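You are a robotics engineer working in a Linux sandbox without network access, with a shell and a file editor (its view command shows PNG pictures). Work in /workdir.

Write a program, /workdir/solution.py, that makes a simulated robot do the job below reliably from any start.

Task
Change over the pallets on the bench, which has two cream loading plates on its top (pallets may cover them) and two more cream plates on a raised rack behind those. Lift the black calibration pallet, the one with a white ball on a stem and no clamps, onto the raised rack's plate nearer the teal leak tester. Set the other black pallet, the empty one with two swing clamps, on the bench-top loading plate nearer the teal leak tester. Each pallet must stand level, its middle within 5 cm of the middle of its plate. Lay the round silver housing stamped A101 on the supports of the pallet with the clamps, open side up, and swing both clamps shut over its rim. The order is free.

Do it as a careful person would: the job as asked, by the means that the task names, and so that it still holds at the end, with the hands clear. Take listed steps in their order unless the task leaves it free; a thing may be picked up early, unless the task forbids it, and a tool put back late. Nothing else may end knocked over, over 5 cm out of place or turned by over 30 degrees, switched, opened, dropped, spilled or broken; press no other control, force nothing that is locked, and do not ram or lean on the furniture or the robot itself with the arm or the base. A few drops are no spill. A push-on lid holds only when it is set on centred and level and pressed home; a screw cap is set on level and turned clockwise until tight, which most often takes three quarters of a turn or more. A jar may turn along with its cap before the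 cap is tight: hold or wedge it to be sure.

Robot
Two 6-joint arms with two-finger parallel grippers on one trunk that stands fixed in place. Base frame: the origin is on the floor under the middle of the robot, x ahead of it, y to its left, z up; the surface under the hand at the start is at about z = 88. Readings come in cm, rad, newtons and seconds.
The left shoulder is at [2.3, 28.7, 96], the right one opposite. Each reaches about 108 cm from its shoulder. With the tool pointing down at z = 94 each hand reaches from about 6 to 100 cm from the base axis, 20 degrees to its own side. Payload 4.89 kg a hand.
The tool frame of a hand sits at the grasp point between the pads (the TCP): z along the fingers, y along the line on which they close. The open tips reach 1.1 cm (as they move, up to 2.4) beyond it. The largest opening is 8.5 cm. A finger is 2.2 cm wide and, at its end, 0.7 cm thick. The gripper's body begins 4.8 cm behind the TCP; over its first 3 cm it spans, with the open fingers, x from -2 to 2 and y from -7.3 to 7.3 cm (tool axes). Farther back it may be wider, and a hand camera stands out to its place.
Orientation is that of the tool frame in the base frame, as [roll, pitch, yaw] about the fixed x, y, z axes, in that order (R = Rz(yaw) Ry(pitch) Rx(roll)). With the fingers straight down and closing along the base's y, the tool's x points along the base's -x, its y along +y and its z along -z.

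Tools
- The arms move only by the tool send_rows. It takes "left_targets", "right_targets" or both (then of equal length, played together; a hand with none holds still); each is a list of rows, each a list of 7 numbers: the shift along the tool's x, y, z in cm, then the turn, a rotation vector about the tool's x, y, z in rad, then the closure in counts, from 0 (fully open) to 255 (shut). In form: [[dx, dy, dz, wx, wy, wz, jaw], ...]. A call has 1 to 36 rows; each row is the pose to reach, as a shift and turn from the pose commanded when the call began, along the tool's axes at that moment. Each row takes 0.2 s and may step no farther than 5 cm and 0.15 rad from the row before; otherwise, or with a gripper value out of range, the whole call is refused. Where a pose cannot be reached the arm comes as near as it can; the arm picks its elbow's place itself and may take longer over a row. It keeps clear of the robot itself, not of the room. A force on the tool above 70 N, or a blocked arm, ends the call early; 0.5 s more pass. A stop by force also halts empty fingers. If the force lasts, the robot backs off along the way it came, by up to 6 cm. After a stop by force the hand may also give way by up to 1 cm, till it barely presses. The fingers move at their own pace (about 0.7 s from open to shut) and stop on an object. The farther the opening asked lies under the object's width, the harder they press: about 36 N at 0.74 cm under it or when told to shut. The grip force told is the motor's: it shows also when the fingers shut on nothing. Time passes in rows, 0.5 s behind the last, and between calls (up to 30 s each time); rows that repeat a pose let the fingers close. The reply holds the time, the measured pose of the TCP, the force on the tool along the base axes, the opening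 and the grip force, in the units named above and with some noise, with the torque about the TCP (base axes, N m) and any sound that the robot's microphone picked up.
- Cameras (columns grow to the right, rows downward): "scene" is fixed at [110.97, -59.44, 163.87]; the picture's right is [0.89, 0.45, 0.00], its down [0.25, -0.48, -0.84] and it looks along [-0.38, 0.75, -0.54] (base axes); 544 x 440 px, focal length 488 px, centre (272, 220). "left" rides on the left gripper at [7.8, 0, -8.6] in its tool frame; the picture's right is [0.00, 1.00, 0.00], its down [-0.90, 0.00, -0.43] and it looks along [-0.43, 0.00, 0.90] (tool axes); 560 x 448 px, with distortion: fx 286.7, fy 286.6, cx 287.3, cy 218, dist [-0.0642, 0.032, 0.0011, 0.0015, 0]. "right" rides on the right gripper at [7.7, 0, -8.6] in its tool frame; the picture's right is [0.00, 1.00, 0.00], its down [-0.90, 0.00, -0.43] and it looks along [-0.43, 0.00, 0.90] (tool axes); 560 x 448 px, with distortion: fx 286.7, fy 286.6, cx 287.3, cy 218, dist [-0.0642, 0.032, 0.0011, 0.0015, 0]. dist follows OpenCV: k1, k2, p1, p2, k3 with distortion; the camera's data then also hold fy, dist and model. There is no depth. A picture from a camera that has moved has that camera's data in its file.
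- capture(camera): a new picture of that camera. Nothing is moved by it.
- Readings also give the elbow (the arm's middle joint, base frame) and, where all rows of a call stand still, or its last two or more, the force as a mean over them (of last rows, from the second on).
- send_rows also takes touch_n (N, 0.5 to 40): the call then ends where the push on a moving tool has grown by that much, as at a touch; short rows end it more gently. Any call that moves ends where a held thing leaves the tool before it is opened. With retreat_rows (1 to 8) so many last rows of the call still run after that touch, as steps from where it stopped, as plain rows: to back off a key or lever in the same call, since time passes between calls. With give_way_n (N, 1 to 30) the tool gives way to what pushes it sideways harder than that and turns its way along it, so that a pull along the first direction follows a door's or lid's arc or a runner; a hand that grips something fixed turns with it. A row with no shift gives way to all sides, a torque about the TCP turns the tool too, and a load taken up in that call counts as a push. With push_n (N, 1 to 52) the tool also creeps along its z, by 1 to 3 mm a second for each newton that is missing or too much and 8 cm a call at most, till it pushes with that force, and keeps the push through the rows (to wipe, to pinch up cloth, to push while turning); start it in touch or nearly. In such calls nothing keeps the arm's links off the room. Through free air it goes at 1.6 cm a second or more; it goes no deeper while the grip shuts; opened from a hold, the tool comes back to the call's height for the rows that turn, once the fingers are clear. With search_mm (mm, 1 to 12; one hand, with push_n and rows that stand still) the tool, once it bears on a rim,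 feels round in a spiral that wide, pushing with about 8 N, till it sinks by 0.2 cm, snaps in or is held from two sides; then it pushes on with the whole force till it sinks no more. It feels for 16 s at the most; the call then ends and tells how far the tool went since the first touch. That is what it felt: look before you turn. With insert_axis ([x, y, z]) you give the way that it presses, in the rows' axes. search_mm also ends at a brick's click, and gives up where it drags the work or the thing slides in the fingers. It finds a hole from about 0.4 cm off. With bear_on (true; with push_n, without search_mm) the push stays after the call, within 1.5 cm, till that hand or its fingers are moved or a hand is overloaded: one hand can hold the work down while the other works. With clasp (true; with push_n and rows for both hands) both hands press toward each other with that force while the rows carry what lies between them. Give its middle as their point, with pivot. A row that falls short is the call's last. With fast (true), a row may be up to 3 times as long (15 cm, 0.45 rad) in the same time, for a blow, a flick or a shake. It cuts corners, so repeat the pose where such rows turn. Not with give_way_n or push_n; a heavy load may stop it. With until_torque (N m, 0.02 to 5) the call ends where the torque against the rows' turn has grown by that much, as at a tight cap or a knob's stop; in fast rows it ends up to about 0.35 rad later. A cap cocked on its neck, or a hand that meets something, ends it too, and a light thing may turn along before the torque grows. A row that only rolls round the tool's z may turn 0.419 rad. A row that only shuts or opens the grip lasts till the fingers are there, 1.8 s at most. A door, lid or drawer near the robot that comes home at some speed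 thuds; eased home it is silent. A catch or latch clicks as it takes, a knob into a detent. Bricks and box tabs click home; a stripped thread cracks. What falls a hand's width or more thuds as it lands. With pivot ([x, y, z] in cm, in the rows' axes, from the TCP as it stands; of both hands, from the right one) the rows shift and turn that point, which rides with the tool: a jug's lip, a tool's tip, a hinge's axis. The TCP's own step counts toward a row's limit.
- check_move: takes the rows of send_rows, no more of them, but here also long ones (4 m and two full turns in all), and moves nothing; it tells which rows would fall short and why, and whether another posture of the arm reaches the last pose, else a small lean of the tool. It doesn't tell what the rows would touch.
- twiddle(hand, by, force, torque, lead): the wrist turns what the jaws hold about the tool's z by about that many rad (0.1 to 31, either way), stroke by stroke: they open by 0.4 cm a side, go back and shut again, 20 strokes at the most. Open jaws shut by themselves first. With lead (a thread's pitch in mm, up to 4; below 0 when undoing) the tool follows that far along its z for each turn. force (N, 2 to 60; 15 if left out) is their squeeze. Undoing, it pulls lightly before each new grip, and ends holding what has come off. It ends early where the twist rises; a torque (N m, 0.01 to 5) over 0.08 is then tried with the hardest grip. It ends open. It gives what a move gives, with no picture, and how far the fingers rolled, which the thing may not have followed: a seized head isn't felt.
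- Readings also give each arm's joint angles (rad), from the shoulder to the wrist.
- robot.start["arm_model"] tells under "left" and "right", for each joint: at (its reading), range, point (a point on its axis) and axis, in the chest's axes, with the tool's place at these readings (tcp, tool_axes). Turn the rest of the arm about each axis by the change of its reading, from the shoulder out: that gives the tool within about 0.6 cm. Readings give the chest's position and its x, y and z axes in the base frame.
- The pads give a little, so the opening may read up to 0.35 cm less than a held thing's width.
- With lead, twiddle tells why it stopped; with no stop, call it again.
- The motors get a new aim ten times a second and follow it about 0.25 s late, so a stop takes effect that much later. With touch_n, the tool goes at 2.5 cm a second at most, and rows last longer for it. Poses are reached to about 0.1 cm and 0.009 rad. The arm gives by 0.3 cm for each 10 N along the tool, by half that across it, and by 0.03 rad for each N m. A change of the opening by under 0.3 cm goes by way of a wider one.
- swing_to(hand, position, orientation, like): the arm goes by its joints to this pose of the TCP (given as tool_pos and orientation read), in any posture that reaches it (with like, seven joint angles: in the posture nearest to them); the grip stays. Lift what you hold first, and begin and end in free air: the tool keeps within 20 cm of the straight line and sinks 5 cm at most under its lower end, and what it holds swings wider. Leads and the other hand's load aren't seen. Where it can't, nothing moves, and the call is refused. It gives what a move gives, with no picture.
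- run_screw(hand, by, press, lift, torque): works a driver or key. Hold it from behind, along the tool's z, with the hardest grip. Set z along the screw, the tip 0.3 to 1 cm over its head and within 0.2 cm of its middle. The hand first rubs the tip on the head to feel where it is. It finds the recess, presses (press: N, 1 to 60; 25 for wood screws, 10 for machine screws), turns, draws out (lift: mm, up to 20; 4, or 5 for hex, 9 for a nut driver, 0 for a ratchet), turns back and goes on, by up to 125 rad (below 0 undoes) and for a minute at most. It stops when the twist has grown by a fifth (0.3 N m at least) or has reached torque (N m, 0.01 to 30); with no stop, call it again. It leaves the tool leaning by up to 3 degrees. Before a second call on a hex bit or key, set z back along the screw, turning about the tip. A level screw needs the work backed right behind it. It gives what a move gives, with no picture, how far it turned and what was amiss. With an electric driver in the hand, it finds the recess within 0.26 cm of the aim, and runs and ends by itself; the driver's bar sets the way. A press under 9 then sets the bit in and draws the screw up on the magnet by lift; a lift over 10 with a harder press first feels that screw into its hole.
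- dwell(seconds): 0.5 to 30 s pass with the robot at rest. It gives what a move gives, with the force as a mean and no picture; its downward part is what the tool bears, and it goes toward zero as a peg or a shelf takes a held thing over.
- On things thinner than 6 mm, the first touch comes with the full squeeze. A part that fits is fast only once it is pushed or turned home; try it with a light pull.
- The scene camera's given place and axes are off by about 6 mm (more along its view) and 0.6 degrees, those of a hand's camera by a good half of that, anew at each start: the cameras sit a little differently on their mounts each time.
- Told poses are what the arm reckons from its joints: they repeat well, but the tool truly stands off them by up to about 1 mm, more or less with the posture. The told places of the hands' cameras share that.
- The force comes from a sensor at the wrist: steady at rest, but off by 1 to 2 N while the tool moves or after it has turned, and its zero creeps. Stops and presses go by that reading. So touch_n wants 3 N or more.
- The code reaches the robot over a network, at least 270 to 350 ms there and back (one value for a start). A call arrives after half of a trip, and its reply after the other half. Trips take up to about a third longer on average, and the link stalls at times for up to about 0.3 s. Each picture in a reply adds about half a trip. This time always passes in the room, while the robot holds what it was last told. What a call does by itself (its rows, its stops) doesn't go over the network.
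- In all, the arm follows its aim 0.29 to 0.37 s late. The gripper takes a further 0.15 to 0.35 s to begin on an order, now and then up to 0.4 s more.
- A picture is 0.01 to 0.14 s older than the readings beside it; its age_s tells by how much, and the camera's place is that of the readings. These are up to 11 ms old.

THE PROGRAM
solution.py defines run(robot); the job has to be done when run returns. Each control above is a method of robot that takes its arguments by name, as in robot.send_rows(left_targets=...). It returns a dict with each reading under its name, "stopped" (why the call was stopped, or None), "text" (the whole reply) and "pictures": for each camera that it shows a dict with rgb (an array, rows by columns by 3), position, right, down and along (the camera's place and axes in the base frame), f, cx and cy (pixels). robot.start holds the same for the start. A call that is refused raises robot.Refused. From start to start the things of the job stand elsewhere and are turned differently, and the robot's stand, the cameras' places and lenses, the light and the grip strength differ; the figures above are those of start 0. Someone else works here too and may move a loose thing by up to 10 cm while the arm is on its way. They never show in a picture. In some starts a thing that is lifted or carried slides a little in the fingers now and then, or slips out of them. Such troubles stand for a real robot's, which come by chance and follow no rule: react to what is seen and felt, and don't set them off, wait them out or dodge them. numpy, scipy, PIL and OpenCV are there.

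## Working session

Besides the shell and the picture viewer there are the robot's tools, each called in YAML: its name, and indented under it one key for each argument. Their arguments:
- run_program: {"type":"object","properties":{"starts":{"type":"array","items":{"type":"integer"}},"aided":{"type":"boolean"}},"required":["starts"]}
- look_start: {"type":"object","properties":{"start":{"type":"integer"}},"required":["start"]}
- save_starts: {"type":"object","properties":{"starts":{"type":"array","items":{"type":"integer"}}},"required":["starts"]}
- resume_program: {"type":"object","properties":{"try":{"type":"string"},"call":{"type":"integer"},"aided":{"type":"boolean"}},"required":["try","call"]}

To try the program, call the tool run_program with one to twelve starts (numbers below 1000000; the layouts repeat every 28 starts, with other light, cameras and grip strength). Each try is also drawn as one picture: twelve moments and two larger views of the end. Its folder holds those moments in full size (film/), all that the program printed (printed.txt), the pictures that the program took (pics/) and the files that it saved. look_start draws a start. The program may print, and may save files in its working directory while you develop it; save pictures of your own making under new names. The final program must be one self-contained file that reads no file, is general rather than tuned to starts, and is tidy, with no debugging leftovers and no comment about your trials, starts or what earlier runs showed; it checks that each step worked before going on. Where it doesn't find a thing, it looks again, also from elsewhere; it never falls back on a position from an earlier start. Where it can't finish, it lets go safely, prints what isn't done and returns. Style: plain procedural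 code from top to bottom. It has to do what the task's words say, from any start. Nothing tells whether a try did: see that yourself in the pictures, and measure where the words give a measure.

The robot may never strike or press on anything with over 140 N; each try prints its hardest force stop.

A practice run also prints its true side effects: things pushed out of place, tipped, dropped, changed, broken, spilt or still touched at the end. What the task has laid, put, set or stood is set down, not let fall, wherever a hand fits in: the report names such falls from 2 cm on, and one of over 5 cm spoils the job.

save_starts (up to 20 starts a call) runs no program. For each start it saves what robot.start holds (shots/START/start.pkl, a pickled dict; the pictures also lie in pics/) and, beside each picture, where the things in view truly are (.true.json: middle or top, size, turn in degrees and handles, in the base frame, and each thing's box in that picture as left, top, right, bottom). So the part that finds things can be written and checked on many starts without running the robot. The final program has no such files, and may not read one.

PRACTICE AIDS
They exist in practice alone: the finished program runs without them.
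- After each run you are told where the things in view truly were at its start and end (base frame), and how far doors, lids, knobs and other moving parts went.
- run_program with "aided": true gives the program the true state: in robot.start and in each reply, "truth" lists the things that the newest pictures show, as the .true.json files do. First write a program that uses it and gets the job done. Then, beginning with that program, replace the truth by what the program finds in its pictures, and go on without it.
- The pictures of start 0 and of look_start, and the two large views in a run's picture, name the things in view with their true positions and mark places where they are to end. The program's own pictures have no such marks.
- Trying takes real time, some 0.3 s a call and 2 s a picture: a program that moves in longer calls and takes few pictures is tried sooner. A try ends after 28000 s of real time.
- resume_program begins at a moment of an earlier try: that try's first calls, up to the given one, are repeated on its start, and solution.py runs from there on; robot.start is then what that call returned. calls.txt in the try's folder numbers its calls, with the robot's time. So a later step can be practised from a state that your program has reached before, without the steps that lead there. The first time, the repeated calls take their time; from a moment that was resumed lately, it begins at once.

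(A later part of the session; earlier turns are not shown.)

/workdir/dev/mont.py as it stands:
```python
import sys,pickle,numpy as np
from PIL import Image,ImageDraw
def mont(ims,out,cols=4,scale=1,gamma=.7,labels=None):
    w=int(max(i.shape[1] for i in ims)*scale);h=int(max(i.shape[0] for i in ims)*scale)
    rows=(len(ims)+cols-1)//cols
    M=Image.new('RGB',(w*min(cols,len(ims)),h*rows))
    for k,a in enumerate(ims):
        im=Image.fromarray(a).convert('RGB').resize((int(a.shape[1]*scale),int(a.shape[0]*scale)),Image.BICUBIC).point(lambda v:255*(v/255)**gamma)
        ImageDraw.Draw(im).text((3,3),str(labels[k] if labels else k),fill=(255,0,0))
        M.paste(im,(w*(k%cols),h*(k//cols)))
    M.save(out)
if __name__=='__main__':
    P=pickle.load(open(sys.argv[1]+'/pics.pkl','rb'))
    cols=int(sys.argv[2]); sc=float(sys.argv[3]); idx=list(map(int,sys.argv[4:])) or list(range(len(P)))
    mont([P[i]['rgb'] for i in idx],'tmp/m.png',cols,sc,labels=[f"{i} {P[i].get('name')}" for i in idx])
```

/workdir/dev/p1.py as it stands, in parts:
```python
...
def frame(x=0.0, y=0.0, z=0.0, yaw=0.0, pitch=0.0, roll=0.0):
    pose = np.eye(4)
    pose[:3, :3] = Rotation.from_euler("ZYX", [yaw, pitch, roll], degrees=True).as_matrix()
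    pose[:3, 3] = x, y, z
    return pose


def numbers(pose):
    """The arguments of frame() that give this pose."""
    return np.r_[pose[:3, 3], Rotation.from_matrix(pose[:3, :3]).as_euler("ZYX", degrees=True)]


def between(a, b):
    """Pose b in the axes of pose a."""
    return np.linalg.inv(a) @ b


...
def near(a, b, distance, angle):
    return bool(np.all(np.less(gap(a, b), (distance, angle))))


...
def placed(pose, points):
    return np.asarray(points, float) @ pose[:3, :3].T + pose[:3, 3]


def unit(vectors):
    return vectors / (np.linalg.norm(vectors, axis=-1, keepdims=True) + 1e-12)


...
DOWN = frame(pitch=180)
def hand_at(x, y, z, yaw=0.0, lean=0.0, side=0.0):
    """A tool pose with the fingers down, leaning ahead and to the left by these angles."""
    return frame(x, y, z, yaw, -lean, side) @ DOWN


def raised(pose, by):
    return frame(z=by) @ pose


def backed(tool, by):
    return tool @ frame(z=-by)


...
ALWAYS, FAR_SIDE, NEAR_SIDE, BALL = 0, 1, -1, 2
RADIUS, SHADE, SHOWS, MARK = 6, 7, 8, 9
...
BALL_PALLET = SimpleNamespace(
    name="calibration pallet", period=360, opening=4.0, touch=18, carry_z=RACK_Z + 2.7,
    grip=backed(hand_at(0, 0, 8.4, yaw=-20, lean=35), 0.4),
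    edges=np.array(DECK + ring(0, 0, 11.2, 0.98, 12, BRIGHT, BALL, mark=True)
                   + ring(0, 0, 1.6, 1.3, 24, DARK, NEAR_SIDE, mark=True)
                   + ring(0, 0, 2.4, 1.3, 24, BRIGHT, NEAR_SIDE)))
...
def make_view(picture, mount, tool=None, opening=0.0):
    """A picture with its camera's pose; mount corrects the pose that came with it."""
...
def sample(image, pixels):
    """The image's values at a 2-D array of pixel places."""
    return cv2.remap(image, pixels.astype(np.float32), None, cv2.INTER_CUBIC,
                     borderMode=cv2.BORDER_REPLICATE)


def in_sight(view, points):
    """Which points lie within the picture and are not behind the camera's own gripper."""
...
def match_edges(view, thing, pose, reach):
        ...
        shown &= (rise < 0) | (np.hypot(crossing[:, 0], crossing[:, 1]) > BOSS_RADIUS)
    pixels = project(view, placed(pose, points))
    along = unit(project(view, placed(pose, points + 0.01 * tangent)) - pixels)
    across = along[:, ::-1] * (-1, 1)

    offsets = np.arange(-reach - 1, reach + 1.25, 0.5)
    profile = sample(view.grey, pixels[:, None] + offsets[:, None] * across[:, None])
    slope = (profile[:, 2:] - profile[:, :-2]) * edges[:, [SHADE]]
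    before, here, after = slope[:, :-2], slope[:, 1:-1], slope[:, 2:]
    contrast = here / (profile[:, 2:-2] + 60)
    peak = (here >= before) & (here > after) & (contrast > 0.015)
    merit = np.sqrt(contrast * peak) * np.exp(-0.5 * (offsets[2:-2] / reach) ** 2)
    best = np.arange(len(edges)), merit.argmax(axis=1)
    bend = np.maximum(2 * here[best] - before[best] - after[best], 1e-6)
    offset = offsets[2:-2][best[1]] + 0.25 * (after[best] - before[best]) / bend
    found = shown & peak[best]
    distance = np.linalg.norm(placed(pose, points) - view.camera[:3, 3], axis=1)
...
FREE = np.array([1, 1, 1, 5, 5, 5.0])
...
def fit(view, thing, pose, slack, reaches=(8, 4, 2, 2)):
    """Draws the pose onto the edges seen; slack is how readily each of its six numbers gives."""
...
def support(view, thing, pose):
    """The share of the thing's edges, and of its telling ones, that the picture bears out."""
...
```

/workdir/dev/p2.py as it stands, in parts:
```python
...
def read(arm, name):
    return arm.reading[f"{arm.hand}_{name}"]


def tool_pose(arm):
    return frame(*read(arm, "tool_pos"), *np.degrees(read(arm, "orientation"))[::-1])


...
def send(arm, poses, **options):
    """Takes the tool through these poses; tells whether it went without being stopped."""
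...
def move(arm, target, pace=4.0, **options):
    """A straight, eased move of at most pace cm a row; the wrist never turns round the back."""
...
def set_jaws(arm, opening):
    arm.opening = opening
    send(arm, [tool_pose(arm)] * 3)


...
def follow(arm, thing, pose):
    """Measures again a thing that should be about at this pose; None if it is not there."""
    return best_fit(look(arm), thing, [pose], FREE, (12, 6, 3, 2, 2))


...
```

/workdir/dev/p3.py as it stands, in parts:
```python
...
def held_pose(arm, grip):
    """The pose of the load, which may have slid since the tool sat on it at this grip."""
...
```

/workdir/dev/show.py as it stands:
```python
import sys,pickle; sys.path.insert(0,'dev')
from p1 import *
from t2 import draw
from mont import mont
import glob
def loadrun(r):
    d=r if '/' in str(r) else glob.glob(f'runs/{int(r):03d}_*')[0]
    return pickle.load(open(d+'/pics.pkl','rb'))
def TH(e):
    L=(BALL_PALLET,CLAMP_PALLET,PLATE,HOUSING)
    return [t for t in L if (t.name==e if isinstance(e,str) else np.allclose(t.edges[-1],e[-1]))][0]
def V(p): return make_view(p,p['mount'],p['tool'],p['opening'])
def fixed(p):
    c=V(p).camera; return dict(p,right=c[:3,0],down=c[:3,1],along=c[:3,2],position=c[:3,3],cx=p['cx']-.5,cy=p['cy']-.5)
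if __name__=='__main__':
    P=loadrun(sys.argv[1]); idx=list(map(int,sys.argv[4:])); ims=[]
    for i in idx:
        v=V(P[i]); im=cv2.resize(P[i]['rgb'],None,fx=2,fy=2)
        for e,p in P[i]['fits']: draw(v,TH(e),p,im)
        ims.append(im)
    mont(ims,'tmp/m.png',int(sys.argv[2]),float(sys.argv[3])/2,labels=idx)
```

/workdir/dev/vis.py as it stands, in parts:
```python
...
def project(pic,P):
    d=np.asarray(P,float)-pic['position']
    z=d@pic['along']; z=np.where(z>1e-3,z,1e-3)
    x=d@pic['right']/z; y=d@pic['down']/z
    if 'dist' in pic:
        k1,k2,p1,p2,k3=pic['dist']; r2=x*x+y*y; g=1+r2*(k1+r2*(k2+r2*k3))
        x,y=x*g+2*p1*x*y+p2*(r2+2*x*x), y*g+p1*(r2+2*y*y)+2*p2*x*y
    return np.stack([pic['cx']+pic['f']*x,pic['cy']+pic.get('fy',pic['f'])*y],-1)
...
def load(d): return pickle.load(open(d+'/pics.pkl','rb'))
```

resume_program:
  try: "008_start1"
  call: 145
  aided: true

```text
start 1: the program ran to its end; ended at 365 s after 19 calls; force stops 0; side effects: none; picture: runs/009_start1/film.png
truly, at the start (base frame, cm): calibration pallet middle [62.9, 22.5, 95.3], turned -90.0 degrees; left buffer slot top [97.8, 22.5, 101.0], turned -90.0 degrees; fixture pallet middle [62.8, -2.5, 94.7], turned -90.0 degrees; left loading station top [65.5, 22.5, 89.2], turned -90.0 degrees; cast housing middle [38.7, -29.8, 89.7], turned -157.0 degrees; seat of pallet twenty-two top [65.5, -2.5, 96.7], turned -90.0 degrees; left swing clamp of pallet twenty-two middle [74.7, 5.2, 101.6], turned to 95.0 degrees (shut 0.0, open 95.0); right swing clamp of pallet twenty-two middle [56.3, -10.2, 101.6], turned to 95.0 degrees (shut 0.0, open 95.0)
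truly, at the end (base frame, cm): calibration pallet middle [95.2, 22.5, 107.1], turned -90.0 degrees; left buffer slot top [97.8, 22.5, 101.0], turned -90.0 degrees; fixture pallet middle [62.9, 22.5, 94.7], turned -90.0 degrees; left loading station top [65.5, 22.5, 89.2], turned -90.0 degrees; cast housing middle [38.7, -29.8, 89.7], turned -157.0 degrees; seat of pallet twenty-two top [65.5, 22.5, 96.7], turned -90.0 degrees; left swing clamp of pallet twenty-two middle [74.7, 30.2, 101.6], turned to 95.0 degrees (shut 0.0, open 95.0); right swing clamp of pallet twenty-two middle [56.3, 14.8, 101.6], turned to 95.0 degrees (shut 0.0, open 95.0); probe carriage middle [79.1, -34.8, 114.7], slid to 0.0 (shut 0.0, open 9.0); probe plunger middle [73.0, -35.0, 104.2], slid to -0.0 (shut 0.0, open 6.0); setting block middle [53.0, -53.5, 89.0], turned -94.0 degrees
truly, parts that move: left swing clamp of pallet twenty-two turns from 0 (shut) to 95 (open) degrees: 95 at the start, 95 to 95 on the way, 95 at the end; right swing clamp of pallet twenty-two turns from 0 (shut) to 95 (open) degrees: 95 at the start, 95 to 95 on the way, 95 at the end; probe carriage slides from 0 (shut) to 90 (open) mm: 0 at the start, 0 to 0 on the way, 0 at the end; probe plunger slides from 0 (shut) to 60 (open) mm: -0 at the start, -0 to -0 on the way, -0 at the end; lid latch turns from 0 (shut) to 95 (open) degrees: 0 at the start, 0 to 0 on the way, 0 at the end; leak tester lid turns from 0 (shut) to 100 (open) degrees: -0 at the start, -0 to -0 on the way, -0 at the end; tester reset button slides from 0 (shut) to 3 (open) mm: -0 at the start, -0 to -0 on the way, -0 at the end; leak test button slides from 0 (shut) to 3 (open) mm: -0 at the start, -0 to -0 on the way, -0 at the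 end
[0.93, 0.332, 0.0, 1.304, 1.958, 1.497, -0.201]
59.6 109 left hand would fall short: row 1 (row 1: the arm would meet the other arm; short by 1.6 cm and 0.419 rad; no clear posture reaches the last pose from here; it does with the tool turned by [-0.244, -0.07, -0.035] rad about the base axes)
59.6 103 every row is in reach
59.6 91 every row is in reach
23.6 109 every row is in reach
23.6 103 every row is in reach
23.6 91 every row is in reach
-12.4 109 every row is in reach
-12.4 103 every row is in reach
-12.4 91 every row is in reach
-48.4 109 every row is in reach
-48.4 103 every row is in reach
-48.4 91 every row is in reach
[ 34.59 -23.39 113.09 -44.67 -15.76  -1.85]
   t351.2 [ 34.6  -23.38 113.09 -44.38 -15.81  -1.92] F[1.6, -1.1, 0.8] T[0.17, 0.27, 0.06] w4.0 g0.0 
[0.977, 0.356, 0.0, 1.271, 1.904, 1.592, 0.194]
[ 33.45 -23.51 112.27 -23.82 -12.61  -3.38]
   t354.0 [ 33.43 -23.57 112.25 -24.21 -12.55  -3.41] F[2.2, -1.7, 0.9] T[0.28, 0.36, 0.1] w4.0 g0.1 
[1.009, 0.387, 0.0, 1.225, 1.827, 1.642, 0.572]
[ 32.31 -23.63 111.45  -2.96  -9.45  -4.91]
   t356.8 [ 32.36 -23.57 111.45  -2.73  -9.51  -4.62] F[2.5, -3.3, 1.8] T[0.49, 0.46, 0.21] w4.0 g0.2 
[1.03, 0.41, 0.0, 1.196, 1.763, 1.663, 0.969]
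[ 31.17 -23.75 110.64  17.89  -6.3   -6.44]
   t359.6 [ 31.11 -23.76 110.67  17.68  -6.42  -6.39] F[3.3, -3.9, 2.2] T[0.58, 0.58, 0.25] w4.0 g0.1 
[1.044, 0.415, 0.0, 1.197, 1.747, 1.655, 1.342]
[ 30.03 -23.87 109.82  38.75  -3.15  -7.97]
   t362.4 [ 30.06 -23.91 109.79  38.77  -3.04  -8.28] F[4.3, -4.6, 2.8] T[0.72, 0.75, 0.28] w4.0 g0.0 
[1.054, 0.41, 0.0, 1.227, 1.772, 1.644, 1.723]
[ 28.88 -23.99 109.    59.6    0.    -9.5 ]
   t364.4 [ 29.6  -23.94 109.43  47.82  -1.78  -8.69] F[4.1, -5.0, 2.9] T[0.77, 0.74, 0.32] w4.0 g0.1 
[1.061, 0.408, 0.0, 1.239, 1.782, 1.649, 1.888]
```

```bash
cd /workdir; cat > dev/e5.py <<'E'
def run(robot):
    arm=SimpleNamespace(robot=robot,hand='left',side=1,reading=robot.dwell(seconds=.5),opening=4,mount=frame(-0.24,0.25,-0.46,-0.45,0.13,0.26),load=None,trail=[])
    th=BALL_PALLET; pose=goal=frame(65.5,22.5,89.3)
    for h in (8.1,7.8,7.3):
        th.grip=backed(hand_at(0,0,h,-20,35),.4)
        print('=== h',h)
        pose=follow(arm,th,pose); move(arm,pose@th.grip,touch_n=6); pose=follow(arm,th,pose)
        set_jaws(arm,0); arm.load=th; T=tool_pose(arm)
        for P in (raised(T,3),frame(-8,0,8)@T,raised(T,3)):
            g=between(pose,tool_pose(arm)); move(arm,P,2); arm.reading=robot.dwell(seconds=10); pose=held_pose(arm,g)
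            print('in hand',numbers(between(pose,tool_pose(arm))@DOWN))
        send(arm,[raised(tool_pose(arm),-.25*k) for k in range(1,30)],touch_n=18)
        set_jaws(arm,4); pose=goal
E
cat dev/p1.py dev/p2.py dev/p3.py dev/e5.py dev/harness.py > solution.py
```

```text
(no output)
```

resume_program:
  try: "008_start1"
  call: 22
  aided: true

```text
start 1: the program ran to its end; ended at 228 s after 46 calls; force stops 0; side effects: none; picture: runs/010_start1/film.png
truly, at the start (base frame, cm): calibration pallet middle [62.9, 22.5, 95.3], turned -90.0 degrees; left buffer slot top [97.8, 22.5, 101.0], turned -90.0 degrees; fixture pallet middle [62.8, -2.5, 94.7], turned -90.0 degrees; left loading station top [65.5, 22.5, 89.2], turned -90.0 degrees; cast housing middle [38.7, -29.8, 89.7], turned -157.0 degrees; seat of pallet twenty-two top [65.5, -2.5, 96.7], turned -90.0 degrees; left swing clamp of pallet twenty-two middle [74.7, 5.2, 101.6], turned to 95.0 degrees (shut 0.0, open 95.0); right swing clamp of pallet twenty-two middle [56.3, -10.2, 101.6], turned to 95.0 degrees (shut 0.0, open 95.0)
truly, at the end (base frame, cm): calibration pallet middle [62.8, 22.5, 95.8], turned -97.0 degrees; left buffer slot top [97.8, 22.5, 101.0], turned -90.0 degrees; fixture pallet middle [62.8, -2.5, 94.7], turned -90.0 degrees; left loading station top [65.5, 22.5, 89.2], turned -90.0 degrees; cast housing middle [38.7, -29.8, 89.7], turned -157.0 degrees; seat of pallet twenty-two top [65.5, -2.5, 96.7], turned -90.0 degrees; left swing clamp of pallet twenty-two middle [74.7, 5.2, 101.6], turned to 95.0 degrees (shut 0.0, open 95.0); right swing clamp of pallet twenty-two middle [56.3, -10.2, 101.6], turned to 95.0 degrees (shut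 0.0, open 95.0); probe carriage middle [79.1, -34.8, 114.7], slid to 0.0 (shut 0.0, open 9.0); leak tester lid middle [70.9, 57.0, 98.9], turned to -0.0 degrees (shut 0.0, open 100.0); probe plunger middle [73.0, -35.0, 104.2], slid to -0.0 (shut 0.0, open 6.0)
truly, parts that move: left swing clamp of pallet twenty-two turns from 0 (shut) to 95 (open) degrees: 95 at the start, 95 to 95 on the way, 95 at the end; right swing clamp of pallet twenty-two turns from 0 (shut) to 95 (open) degrees: 95 at the start, 95 to 95 on the way, 95 at the end; probe carriage slides from 0 (shut) to 90 (open) mm: 0 at the start, 0 to 0 on the way, 0 at the end; probe plunger slides from 0 (shut) to 60 (open) mm: -0 at the start, -0 to -0 on the way, -0 at the end; lid latch turns from 0 (shut) to 95 (open) degrees: 0 at the start, 0 to 0 on the way, 0 at the end; leak tester lid turns from 0 (shut) to 100 (open) degrees: -0 at the start, -0 to -0 on the way, -0 at the end; tester reset button slides from 0 (shut) to 3 (open) mm: -0 at the start, -0 to -0 on the way, -0 at the end; leak test button slides from 0 (shut) to 3 (open) mm: -0 at the start, -0 to -0 on the way, -0 at the end
] -93.0 3
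in hand [  0.07  -0.09   7.8  -20.95 -34.42   1.77]
   t140.6 [ 57.26  22.27 105.9  -23.58 -37.18   1.7 ] F[0.1, -0.5, -20.7] T[0.02, -0.42, 0.0] w1.32 g29.0 
   pic8 fit calib [57.73 22.24 97.94 -2.61 -2.67  0.33] s0.71 err [ 0.12 -0.06  0.11] true [54.7, 22.4, 103.8] -93.0 3
in hand [ -0.09   0.06   7.96 -20.08 -34.8    0.04]
   t155.5 [ 65.28  22.23 100.93 -23.58 -37.18   1.58] F[-1.1, -0.1, -20.6] T[-0.03, -0.54, 0.03] w1.32 g29.3 
   pic9 fit calib [65.65 22.19 93.07 -2.59 -2.75 -0.69] s0.76 err [-0.06  0.09  0.34] true [62.8, 22.3, 98.7] -93.0 3
in hand [  0.06  -0.09   7.79 -20.73 -34.37   1.16]
   t171.7 [ 65.25  22.24  97.87 -23.3  -37.18   1.12] F[0.8, 0.9, -15.1] T[-0.09, -0.12, -0.11] w1.32 g29.4 stopped in row 17 (left hand): the force on the tool changed by as much as 
   t173.8 [ 65.3   22.11  97.9  -23.81 -37.41   1.92] F[-0.1, 0.4, 0.3] T[-0.01, 0.0, -0.01] w4.0 g0.1 
=== h 7.3
   pic10 fit calib [65.65 22.36 89.8  -2.69 -2.54 -2.01] s0.71 err [ 0.06  0.41 -0.02] true [62.7, 22.3, 95.8] -93.0 3
   t176.2 [ 65.11  22.8   97.41 -21.86 -37.82  -1.29] F[0.4, -0.9, 0.5] T[0.11, 0.08, 0.04] w4.0 g0.0 
   pic11 fit calib [65.72 22.16 89.91 -2.63 -2.46  0.03] s0.96 err [ 0.13 -0.01  0.09] true [62.7, 22.3, 95.8] -93.0 3
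   t178.9 [ 65.04  22.6   97.45 -21.98 -37.82  -1.12] F[-1.7, -4.8, 0.8] T[0.13, -0.1, 0.03] w0.97 g30.8 
   t180.9 [ 65.23  22.71  99.84 -21.98 -38.22  -1.01] F[0.8, -0.4, -21.0] T[0.04, -0.22, -0.02] w0.97 g31.2 
   pic12 fit calib [66.25 22.13 91.8  -7.6  -4.31 -2.14] s0.82 err [ 0.13 -0.04  0.18] true [63.1, 22.8, 97.5] -98.0 5
in hand [ -0.47   0.14   8.14 -15.01 -33.5    0.2 ]
   t195.9 [ 56.94  22.72 106.   -21.92 -37.59  -1.18] F[0.7, -0.2, -20.4] T[0.06, -0.25, -0.06] w0.97 g30.3 
   pic13 fit calib [57.87 22.16 97.92 -7.6  -3.7  -2.09] s0.75 err [ 0.11 -0.02  0.14] true [54.8, 22.8, 103.7] -98.0 4
in hand [ -0.46   0.13   8.13 -15.03 -33.47   0.15]
   t210.8 [ 65.02  22.59 100.41 -21.58 -37.7   -1.7 ] F[0.0, -0.1, -20.7] T[0.02, -0.3, -0.02] w0.97 g30.7 
   pic14 fit calib [ 65.82  21.9   92.67 -10.76  -9.63  -4.41] s0.77 err [-0.53  0.34  0.12] true [62.9, 22.7, 98.1] -98.0 5
in hand [  0.38  -0.08   7.8  -11.99 -27.39   1.16]
   t226.1 [ 65.02  22.55  98.1  -21.92 -36.9   -1.58] F[0.5, 0.3, -16.2] T[0.35, -0.1, -0.04] w0.97 g31.3 stopped in row 13 (left hand): the force on the tool changed by as much as 
   t228.3 [ 65.01  22.55  98.09 -22.09 -37.87  -1.18] F[-0.2, -0.2, -0.5] T[0.02, -0.06, 0.02] w4.05 g0.0
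```

```bash
cd /workdir; head -24 runs/010_start1/printed.txt | cut -c1-170; python dev/show.py 10 3 1 2 9 10 12 13 14
```

```text
=== h 8.1
   pic0 fit calib [65.55 22.45 89.37  0.11  0.24  0.03] s0.69 err [ 0.04 -0.06  0.18] true [62.9, 22.5, 95.3] -90.0 0
   t64.9 [ 65.34  22.49  97.76 -19.8  -34.72  -0.02] F[-0.1, 0.1, 0.2] T[0.0, 0.02, -0.02] w4.05 g0.0 
   pic1 fit calib [65.51 22.44 89.35  0.06  0.15  0.  ] s0.95 err [-0.01 -0.06  0.15] true [62.9, 22.5, 95.3] -90.0 0
   t67.7 [ 65.35  22.54  97.76 -19.69 -34.84  -0.02] F[0.5, 2.7, -0.2] T[-0.1, 0.22, -0.1] w1.32 g29.0 
   t69.8 [ 65.4   22.55 100.71 -19.8  -34.78   0.21] F[0.3, -0.1, -20.7] T[0.01, -0.38, -0.02] w1.32 g28.8 
   pic2 fit calib [65.78 22.5  92.31  0.26 -0.82  0.69] s0.88 err [ 0.06 -0.08  0.17] true [63.0, 22.5, 98.2] -90.0 1
in hand [ -0.25   0.14   8.42 -19.43 -34.24  -0.92]
   t84.7 [ 57.38  22.57 105.75 -19.51 -34.61  -0.38] F[0.5, 0.0, -21.1] T[0.02, -0.37, -0.02] w1.32 g29.5 
   pic3 fit calib [57.83 22.53 97.35  0.32 -1.    0.41] s0.71 err [ 0.09 -0.03  0.1 ] true [55.0, 22.5, 103.3] -90.0 1
in hand [ -0.29   0.11   8.43 -19.34 -33.86  -1.25]
   t99.7 [ 65.39  22.56 100.76 -19.63 -34.78  -0.32] F[0.0, 0.8, -20.8] T[-0.09, -0.32, -0.07] w1.27 g29.2 
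   pic4 fit calib [66.28 22.48 92.41 -0.01 -3.41  0.16] s0.85 err [ 0.09 -0.04  0.14] true [63.2, 22.5, 98.2] -90.0 4
in hand [ -0.4    0.11   8.4  -18.8  -31.61  -1.84]
   t115.1 [ 65.31  22.47  98.68 -19.4  -35.01  -0.61] F[0.2, -0.7, -12.0] T[0.01, 0.07, 0.04] w0.97 g30.5 stopped in row 14 (left hand): the force on the tool changed by 
   t118.2 [ 65.2   22.49  98.75 -19.51 -35.12  -0.44] F[0.2, 0.0, 0.2] T[0.02, 0.06, 0.0] w4.05 g0.0 
=== h 7.8
   pic5 fit calib [65.67 22.14 89.91 -2.67 -2.55  0.05] s0.97 err [ 0.08 -0.03  0.09] true [62.7, 22.3, 95.8] -93.0 3
   t120.5 [ 65.28  22.26  97.89 -23.58 -37.18   1.7 ] F[-0.5, 0.2, 0.3] T[-0.02, -0.02, 0.0] w4.05 g0.1 
   pic6 fit calib [65.67 22.14 89.96 -2.67 -2.49 -0.  ] s0.97 err [ 0.08 -0.02  0.14] true [62.7, 22.3, 95.8] -93.0 3
   t123.3 [ 65.28  22.24  97.89 -23.58 -37.3    1.7 ] F[-1.3, -0.6, 0.0] T[0.07, -0.33, 0.12] w1.35 g28.9 
   t125.6 [ 65.22  22.28 100.88 -23.58 -37.18   1.58] F[-0.4, 0.1, -20.2] T[-0.03, -0.41, -0.02] w1.32 g29.1 
   pic7 fit calib [65.58 22.18 93.07 -2.66 -2.56 -1.04] s0.77 err [-0.11  0.03  0.34] true [62.8, 22.4, 98.7] -93.0 3
in hand [  0.07  -0.09   7.8  -20.95 -34.42   1.77]
```

View /workdir/tmp/m.png

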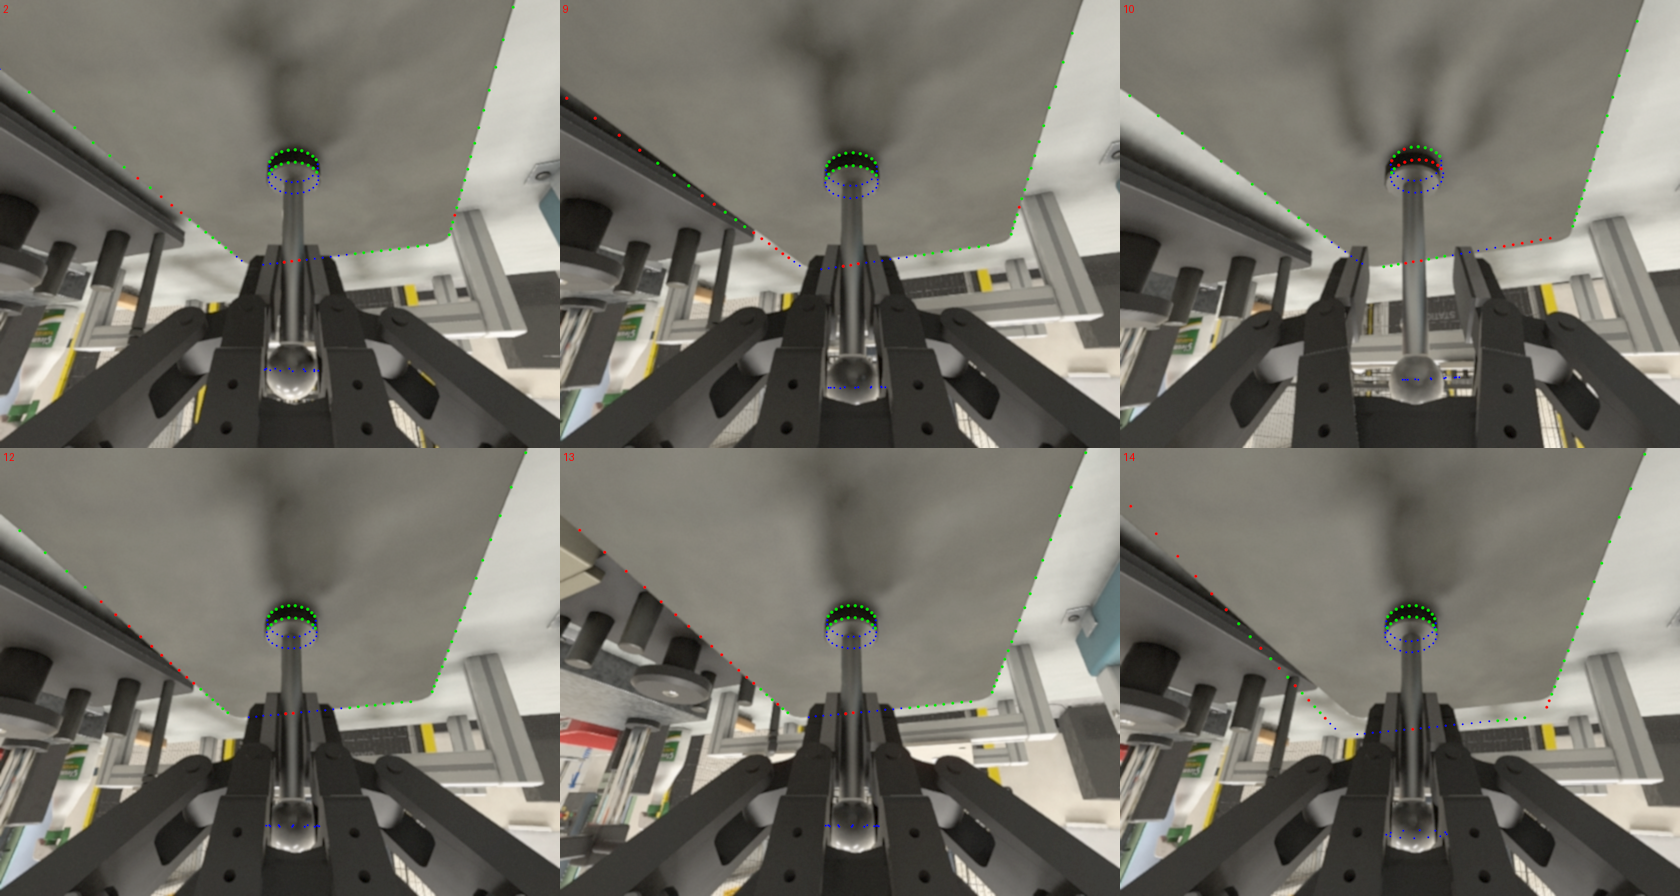

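```bash
cd /workdir; cat dev/vis.py | head -40; cat > dev/t4.py <<'E'
import sys; sys.path.insert(0,'dev')
from show import *
ims=[]
for r,T,idx in ((8,frame(65.5,22.5,89.2),(5,7,8,34,36)),(6,frame(70.5,27.5,89.2),(3,1))):
  P=loadrun(r)
  for i in idx:
    v=V(P[i]); 
    c=project(v,placed(T,[(0,0,8)]))[0]; k=6; h=40
    if not in_sight(v,placed(T,[(0,0,8)]))[0] or i>30: continue
    M=np.array([[k,0,-(c[0]-h)*k],[0,k,-(c[1]-h)*k]])
    im=cv2.warpAffine(P[i]['rgb'],M,(2*h*k,2*h*k),flags=cv2.INTER_CUBIC)
    for u in project(v,placed(T,[(0,0,z) for z in range(2,13)])): cv2.circle(im,tuple((M@np.r_[u,1]).round().astype(int).tolist()),2,(255,0,0),-1)
    ims.append(im)
for n,T in ((0,frame(70.5,27.5,89.2)),(1,frame(65.5,22.5,89.2))):
    s=pickle.load(open(f'shots/{n}/start.pkl','rb')); v=make_view(s['pictures']['scene'],np.eye(4))
    c=project(v,placed(T,[(0,0,8)]))[0]; k=8; h=30
    ims.append(cv2.warpAffine(s['pictures']['scene']['rgb'],np.array([[k,0,-(c[0]-h)*k],[0,k,-(c[1]-h)*k]]),(2*h*k,2*h*k),flags=cv2.INTER_CUBIC))
mont(ims,'tmp/m.png',3,1)
E
python dev/t4.py
```

```text
import numpy as np,cv2,pickle
from PIL import Image,ImageDraw
def project(pic,P):
    d=np.asarray(P,float)-pic['position']
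    z=d@pic['along']; z=np.where(z>1e-3,z,1e-3)
    x=d@pic['right']/z; y=d@pic['down']/z
    if 'dist' in pic:
        k1,k2,p1,p2,k3=pic['dist']; r2=x*x+y*y; g=1+r2*(k1+r2*(k2+r2*k3))
        x,y=x*g+2*p1*x*y+p2*(r2+2*x*x), y*g+p1*(r2+2*y*y)+2*p2*x*y
    return np.stack([pic['cx']+pic['f']*x,pic['cy']+pic.get('fy',pic['f'])*y],-1)
def ray(pic,uv):
    K=np.array([[pic['f'],0,pic['cx']],[0,pic.get('fy',pic['f']),pic['cy']],[0,0,1]])
    x,y=cv2.undistortPoints(np.array([[uv]],float),K,np.array(pic.get('dist',np.zeros(5))))[0,0]
    d=x*pic['right']+y*pic['down']+pic['along']; return d/np.linalg.norm(d)
def tri(obs):
    A=np.zeros((3,3));b=np.zeros(3)
    for pic,uv in obs:
        d=ray(pic,uv);M=np.eye(3)-np.outer(d,d);A+=M;b+=M@pic['position']
    return np.linalg.solve(A,b)
def plane(pic,o,u,v,ur,vr,s=30,gamma=.6,grid=True):
    a=np.arange(ur[0],ur[1],1/s);b=np.arange(vr[0],vr[1],1/s)
    A,B=np.meshgrid(a,b)
    P=np.array(o,float)+A[...,None]*np.array(u,float)+B[...,None]*np.array(v,float)
    uv=project(pic,P).astype(np.float32)
    im=cv2.remap(pic['rgb'],uv[...,0],uv[...,1],cv2.INTER_CUBIC)
    im=Image.fromarray((255*(im/255)**gamma).astype(np.uint8)); D=ImageDraw.Draw(im)
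    if grid:
      for i in range(int(np.ceil(ur[0])),int(ur[1])+1):
        D.text(((i-ur[0])*s,0),str(i),fill=(255,0,0))
        for j in range(int(np.ceil(vr[0])),int(vr[1])+1):
            x,y=(i-ur[0])*s,(j-vr[0])*s
            D.rectangle([x-1,y-1,x,y],fill=(255,0,0) if i%5 and j%5 else (0,0,255))
      for j in range(int(np.ceil(vr[0])),int(vr[1])+1): D.text((0,(j-vr[0])*s),str(j),fill=(255,0,0))
    return np.array(im)
def top(pic,z,xr,yr,s=30,o=(0,0),**k): return plane(pic,[o[0],o[1],z],[0,1,0],[1,0,0],yr,xr,s,**k)
def load(d): return pickle.load(open(d+'/pics.pkl','rb'))
```

View /workdir/tmp/m.png

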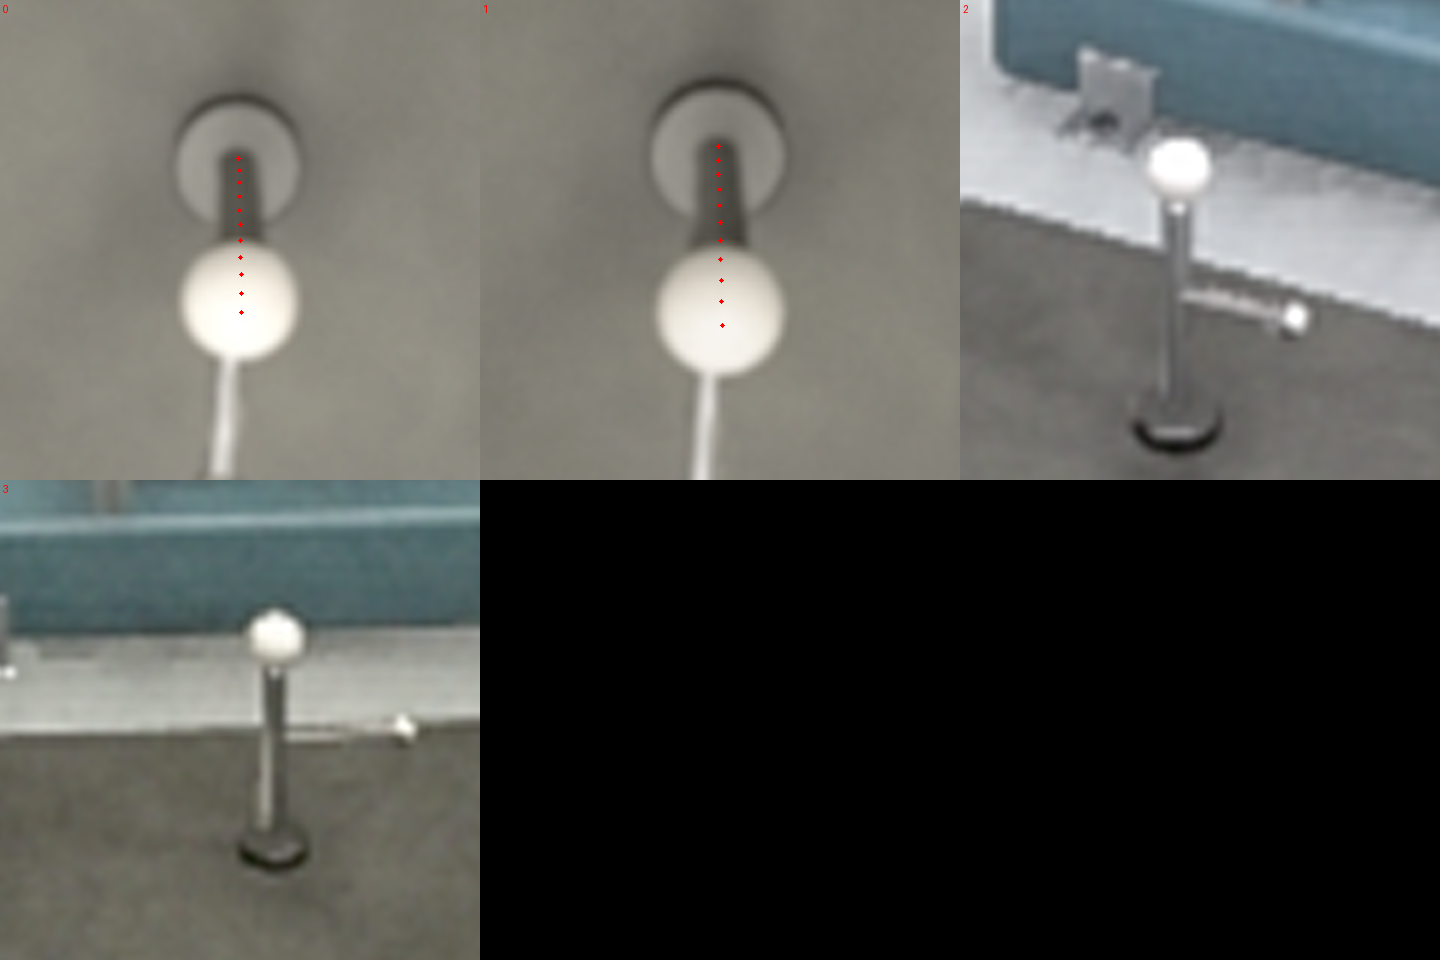

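```bash
cd /workdir; python - <<'E'
s=open('dev/p1.py').read()
s=s.replace('''    before, here, after = slope''','''    outline = edges[:, [SHOWS]] == FAR_SIDE
    slope = np.where(outline, np.maximum(slope, -0.5 * slope), slope)
    before, here, after = slope''')
open('dev/p1.py','w').write(s)
E
cat > dev/t5.py <<'E'
import sys,time; sys.path.insert(0,'dev')
from show import *
KEY={'calibration pallet':('calibration pallet',[-2.63,0,6.1]),'clamp pallet':('fixture pallet',[-2.63,0,5.47]),'housing':('cast housing',[0,0,1.7])}
rng=np.random.default_rng(0)
RS=[(12,6,3,2,2),(16,8,4,2,2),(24,16,12,8,4,2,2),(20,20,10,10,5,2,2)]
tot=np.zeros(len(RS))
for r,idx in ((10,(0,2,3,5,7,8,9,10,12,13,14)),(8,(9,14,15,29,31,36,37,38,42)),(6,(27,28,30,33,36,38))):
  P=loadrun(r)
  for i in idx:
    e,pose=P[i]['fits'][-1]; th=TH(e); v=V(P[i])
    ref=max((fit(v,th,pose@frame(*rng.normal(0,[.3,.3,.3,2,3,2])),FREE,RS[2]) for _ in range(8)),key=lambda p:support(v,th,p))
    t=[t for t in P[i]['truth'] if t['name']==KEY[th.name][0]][0]
    G=[ref@frame(*rng.normal(0,[.5,.5,.4,3,3,2])) for _ in range(10)]
    out=[]
    for k,R in enumerate(RS):
        F=[fit(v,th,g,FREE,R) for g in G]; ok=[near(f,ref,.15,1) for f in F]; tot[k]+=sum(ok)
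        out.append('%d/%.2f'%(sum(ok),max([support(v,th,f) for f,o in zip(F,ok) if not o]+[0])))
    print(r,i,th.name[:5],'%.2f'%support(v,th,ref),placed(ref,KEY[th.name][1])-t['centre'],numbers(ref)[3:],t['yaw']+90,t['tilt'],*out)
print(tot)
E
time python dev/t5.py
```

```text
10 0 calib 0.69 [ 0.04 -0.06  0.18] [0.1  0.23 0.04] 0.0 0 9/0.27 10/0.00 10/0.00 10/0.00
10 2 calib 0.90 [ 0.07 -0.07  0.16] [ 0.25 -0.84  0.62] 0.0 1 6/0.78 7/0.80 7/0.80 6/0.80
10 3 calib 0.93 [ 0.07 -0.04  0.11] [ 0.33 -0.98  0.39] 0.0 1 8/0.49 10/0.00 9/0.61 10/0.00
10 5 calib 0.97 [ 0.08 -0.03  0.09] [-2.67 -2.56  0.05] -3.0 3 8/0.65 9/0.22 10/0.00 10/0.00
10 7 calib 0.94 [ 0.06 -0.08  0.2 ] [-2.63 -2.52  0.07] -3.0 3 7/0.73 9/0.72 9/0.69 10/0.00
10 8 calib 0.94 [ 0.11 -0.05  0.13] [-2.62 -2.68  0.22] -3.0 3 5/0.71 6/0.70 7/0.71 7/0.71
10 9 calib 0.94 [ 0.08 -0.02  0.22] [-2.55 -2.7   0.36] -3.0 3 6/0.76 9/0.46 9/0.69 9/0.72
10 10 calib 0.97 [0.15 0.01 0.1 ] [-2.65 -2.49 -0.01] -3.0 3 7/0.74 8/0.75 10/0.00 9/0.50
10 12 calib 0.97 [ 0.12 -0.03  0.18] [-7.62 -4.33 -2.18] -8.0 5 6/0.82 7/0.73 8/0.77 8/0.77
10 13 calib 0.97 [ 0.1  -0.01  0.15] [-7.6  -3.68 -2.16] -8.0 4 4/0.83 6/0.74 5/0.74 7/0.76
10 14 calib 0.97 [ 0.04 -0.11  0.14] [-7.52 -3.73 -2.51] -8.0 5 8/0.73 7/0.79 5/0.80 7/0.80
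8 9 calib 0.78 [ 0.07 -0.03  0.13] [ 0.01  0.3  -0.16] 0.0 0 9/0.28 10/0.00 10/0.00 10/0.00
8 14 calib 0.93 [ 0.05 -0.07  0.21] [-0.06 -0.24  0.24] 0.0 1 5/0.61 6/0.71 9/0.71 7/0.72
8 15 calib 0.93 [ 0.1  -0.04  0.09] [-0.11 -3.11 -0.9 ] 0.0 3 8/0.80 9/0.68 10/0.00 10/0.00
8 29 calib 0.93 [ 0.11 -0.08  0.17] [ 0.15 -0.58 -0.07] 0.0 1 3/0.61 7/0.75 9/0.65 9/0.20
8 31 calib 0.94 [ 0.04 -0.04  0.14] [ 0.01 -0.02 -0.05] 0.0 0 9/0.65 10/0.00 10/0.00 10/0.00
8 36 clamp 0.98 [ 0.07 -0.03  0.02] [ 0.13 -0.27  0.01] 0.0 0 9/0.19 9/0.18 9/0.19 9/0.19
8 37 clamp 0.88 [ 0.06 -0.02  0.04] [ 0.09 -0.32 -0.09] 0.0 0 8/0.35 9/0.21 10/0.00 10/0.00
8 38 clamp 0.79 [ 0.05 -0.05  0.04] [ 0.13 -0.32  0.05] 0.0 0 3/0.62 5/0.62 8/0.47 8/0.48
8 42 clamp 0.76 [0.03 0.01 0.09] [ 0.12 -0.09  0.03] 0.0 0 7/0.60 10/0.00 10/0.00 10/0.00
6 27 housi 0.94 [-0.01  0.13  0.09] [37.12  0.06  0.02] -90.0 0 6/0.83 7/0.83 7/0.83 8/0.84
6 28 housi 0.88 [0.   0.11 0.06] [37.07  0.05  0.16] -90.0 0 3/0.75 4/0.76 5/0.76 6/0.76
6 30 housi 0.93 [0.03 0.15 0.01] [37.19  0.35  0.47] -90.0 0 2/0.85 4/0.87 5/0.90 6/0.89
6 33 housi 0.90 [-0.11  0.08  0.02] [59.29  0.23 -0.19] -67.0 1 1/0.88 1/0.90 4/0.84 5/0.84
6 36 housi 0.90 [-0.07  0.04  0.02] [60.25  0.23 -0.05] -66.0 1 2/0.84 2/0.82 4/0.81 4/0.83
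6 38 housi 0.94 [-0.   0.2  0.1] [60.33  0.   -0.03] -66.0 0 7/0.84 7/0.84 9/0.84 9/0.84
[156. 188. 208. 214.]
real	0m50.003s
user	0m49.893s
sys	0m0.168s
```

```bash
cd /workdir; python dev/mont.py runs/008_start1 2 1.3 45 47
```

```text
(no output)
```

View /workdir/tmp/m.png

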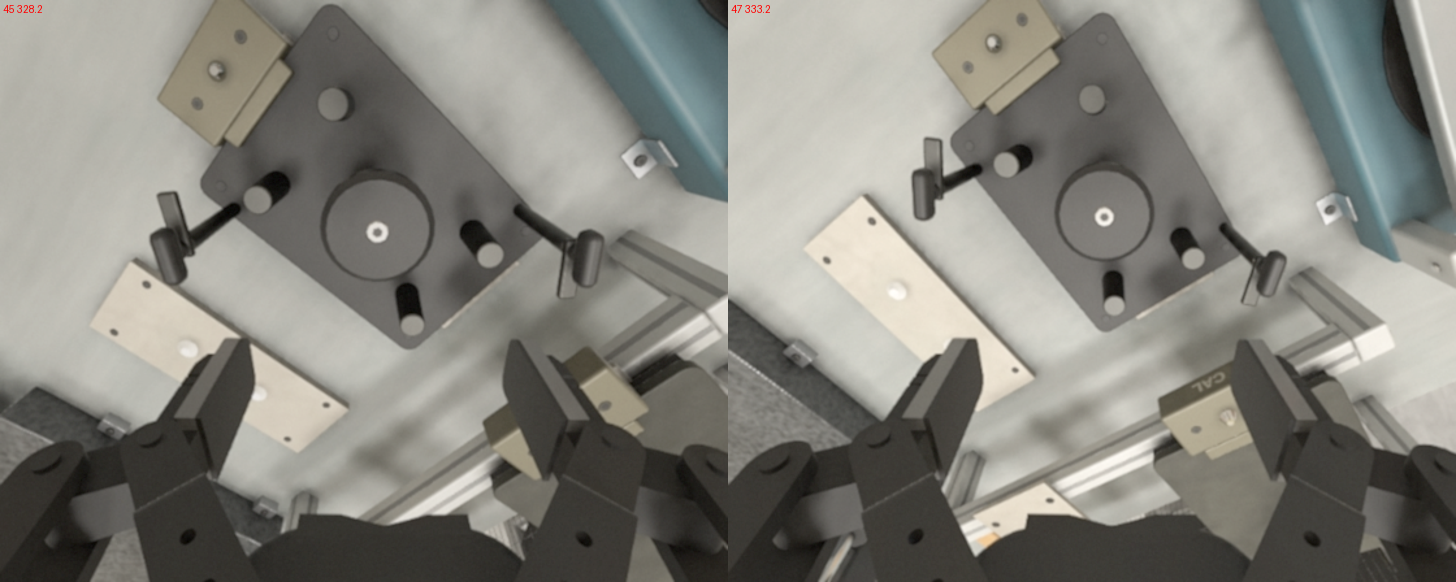

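```bash
cd /workdir; cat > dev/t4.py <<'E'
import sys; sys.path.insert(0,'dev')
from show import *
BAR=np.array([(x,0,1.7) for x in np.linspace(-1.2,1.2,7)]+[(x,0,-.2) for x in np.linspace(2,3.2,7)])
def score(v,T,a,w=.9):
    pose=T@frame(yaw=a); pts=placed(pose,BAR)
    across=unit(np.cross(pose[:3,0],pts-v.camera[:3,3]))
    g=np.log(sample(v.grey,project(v,pts[:,None]+np.linspace(-w,w,13)[:,None]*across[:,None]))+40)
    c=np.minimum(g[:,0]-g[:,1:5].min(1),g[:,-1]-g[:,-5:-1].min(1))
    return (np.clip(c/.25,0,1)*in_sight(v,pts)).mean()
A=np.arange(-15,115,5)
for r,T0,L in ((6,frame(70.5,27.55,89.2,.5),((26,1,95),(38,-1,95),(39,1,95),(39,-1,95),(40,1,95),(44,-1,95),(43,1,0),(47,-1,0),(48,1,0),(48,-1,0))),(8,frame(65.54,22.49,89.2,.13),((45,1,95),(45,-1,95),(47,1,95),(47,-1,95)))):
  P=loadrun(r)
  for i,s,a in L:
    v=V(P[i]); T=T0@frame(8.9*s,8*s,11.5,132+90*s)
    sc=np.array([score(v,T,b) for b in A]); print(i,s,a,'\t',A[sc.argmax()],(sc*99).astype(int))
E
python dev/t4.py
```

```text
26 1 95 	 100 [ 8  5  4  7  1  1  2  2  4  5 11 11 11 11 15 15 12 10 11 17 31 83 86 87 41 49]
38 -1 95 	 90 [11 15 11  7  1  1  6 14 11  7  6  3  3  9 10  8 24 25 41 48 46 92 91 40 40 45]
39 1 95 	 90 [15 13  6  1  3  2  1  4  3  5  6  4  4  5 12 15  9  7 12 14 19 32 32 30 29 13]
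39 -1 95 	 95 [ 0  0  2  3  2  2  7  9 12 21 27 36 18 22 17 24 26 25 41 32 27 69 76 74 24 29]
40 1 95 	 95 [10  7  7  4  2  6 13 17 11  7 18 23 36 36  8 12 13 15 24 38 27 71 74 70 33 33]
44 -1 95 	 105 [14 15 10  3  0  1 10 11  9  6  4  3  7  8 11 10 27 27 37 46 49 49 51 51 56 49]
43 1 0 	 0 [ 9 11 49 69 67 51 17  7  2  0  2  4  7 15 28 22 22 21 15 16 24 28 29 10 15 22]
47 -1 0 	 0 [46 49 49 93 93 65 40 37 29 19 24 36 38 44 21 19 13 15  5  0  0  0  0  0  3  5]
48 1 0 	 -5 [41 45 79 78 54 19 12 11 12  8  5  7  5  2  1  0  0  0  2  5  7  7  7  7  5  5]
48 -1 0 	 0 [41 35 71 79 73 42 40 42 37 35 26 42 21 22 17 15 11 10 16  5  5  2  9 11 10  6]
45 1 95 	 100 [25 10 14 15 11  7  6  5  6  7 10 17 21 18 16  9  6 10 14 18 24 34 45 49 28 22]
45 -1 95 	 90 [ 2  1  0  0  2  3 13 17 19 54 64 27 14 13 16 14 18 21 30 37 41 75 72 73 44 23]
47 1 95 	 95 [19 25 13  4  7  3  0  0  2  6  6  8 12 16 19 14  7 11 16 22 28 43 51 50 30 23]
47 -1 95 	 95 [ 1  1  0  0  0  6  9 10 15 37 59 51 15 17 13 14 18 22 30 35 46 76 84 80 36 23]
```

```bash
cd /workdir; python - <<'E'
s=open('dev/t4.py').read()
a=s.index('BAR='); b=s.index('A=np.arange')
s=s[:a]+'''def bar(v,pose,xs,z,w,full):
    pts=placed(pose,[(x,0,z) for x in xs])
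    across=unit(np.cross(pose[:3,0],pts-v.camera[:3,3]))
    g=np.log(sample(v.grey,project(v,pts[:,None]+np.linspace(-w,w,13)[:,None]*across[:,None]))+40)
    c=np.array([g[:,0]-g[:,1:6].min(1),g[:,-1]-g[:,-6:-1].min(1)])
    return (np.clip(c/full,0,1).min(0)*in_sight(v,pts)).mean()
def score(v,T,a):
    pose=T@frame(yaw=a)
    return np.sqrt(bar(v,pose,np.linspace(-1.4,1.4,8),1.7,1.05,.5)*bar(v,pose,np.linspace(2.2,3.2,6),-.2,.9,.15))
'''+s[b:]
open('dev/t4.py','w').write(s)
E
python dev/t4.py
```

```text
26 1 95 	 90 [ 0  5  2  3  3  2  3  3 10  5  3  2  0  0 11  7  7 14 23 26 17 64 48 62 20 57]
38 -1 95 	 90 [ 8  6  3  3  0  0  0  0  0  0  1  3  4 10 16 13 29 31 22 61 13 89 86  0 12 45]
39 1 95 	 95 [15 14 11  4  5  3  3  3  5  8 14 19 16  3  0  8  3  6 13 25 16 29 29 26 18  7]
39 -1 95 	 90 [ 0  1  2  7  2  0  1  0  8 22 25 27 26 25 16 16 22 27 44 13 35 83 83 71  0 23]
40 1 95 	 100 [ 7  0  0  1  3  1  0  3  5  1  4  8 15 20 13  7  7 11 11 34 22 55 55 57 41 45]
44 -1 95 	 110 [16  9  9  5  0  1  3  5  6  0  0  5  0 10 17 13 34 36 27  7  0  0 17 22 61 64]
43 1 0 	 0 [ 8 39 52 54 54 40 24 12  1  0  0  2  5 18 36 30 16 17 19 31 32 26 32 27 24 22]
47 -1 0 	 0 [56 70  0 99 99 74 35 29 11  0 20 41 34 35 26 12  7  9  2  0  0  0  0  0  0  0]
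48 1 0 	 -5 [41 42 56 52 46 15 14  6  8  4  9 13  7  2  0  0  0  0  0  0  0  0  0  3  3  3]
48 -1 0 	 5 [16 19 76 80 83 61 38 24 30 40 39 43 38 24 12 11  9  4 11  1  4  1  0  0  3  0]
45 1 95 	 110 [23 15 13 17 11  7  0  0  0  1  8 15 24 22 15  7  5  1  0 13  0 20 38 39  0 45]
45 -1 95 	 90 [ 0  0  0  0  0  0 11 19 34 48 41 40 13 11  0  0  0  9  6 16 53 79 72 64 52  4]
47 1 95 	 95 [21 26 16  3 11  7  1  1  0  0  0  0  8 18 23 20 14 13  9 24 12 38 41 37  0 30]
47 -1 95 	 95 [ 1  0  0  0  0  0  0 10 24 33 36 35 31 21  0  0  1  0  4 18 21 76 82 80 37 23]
```

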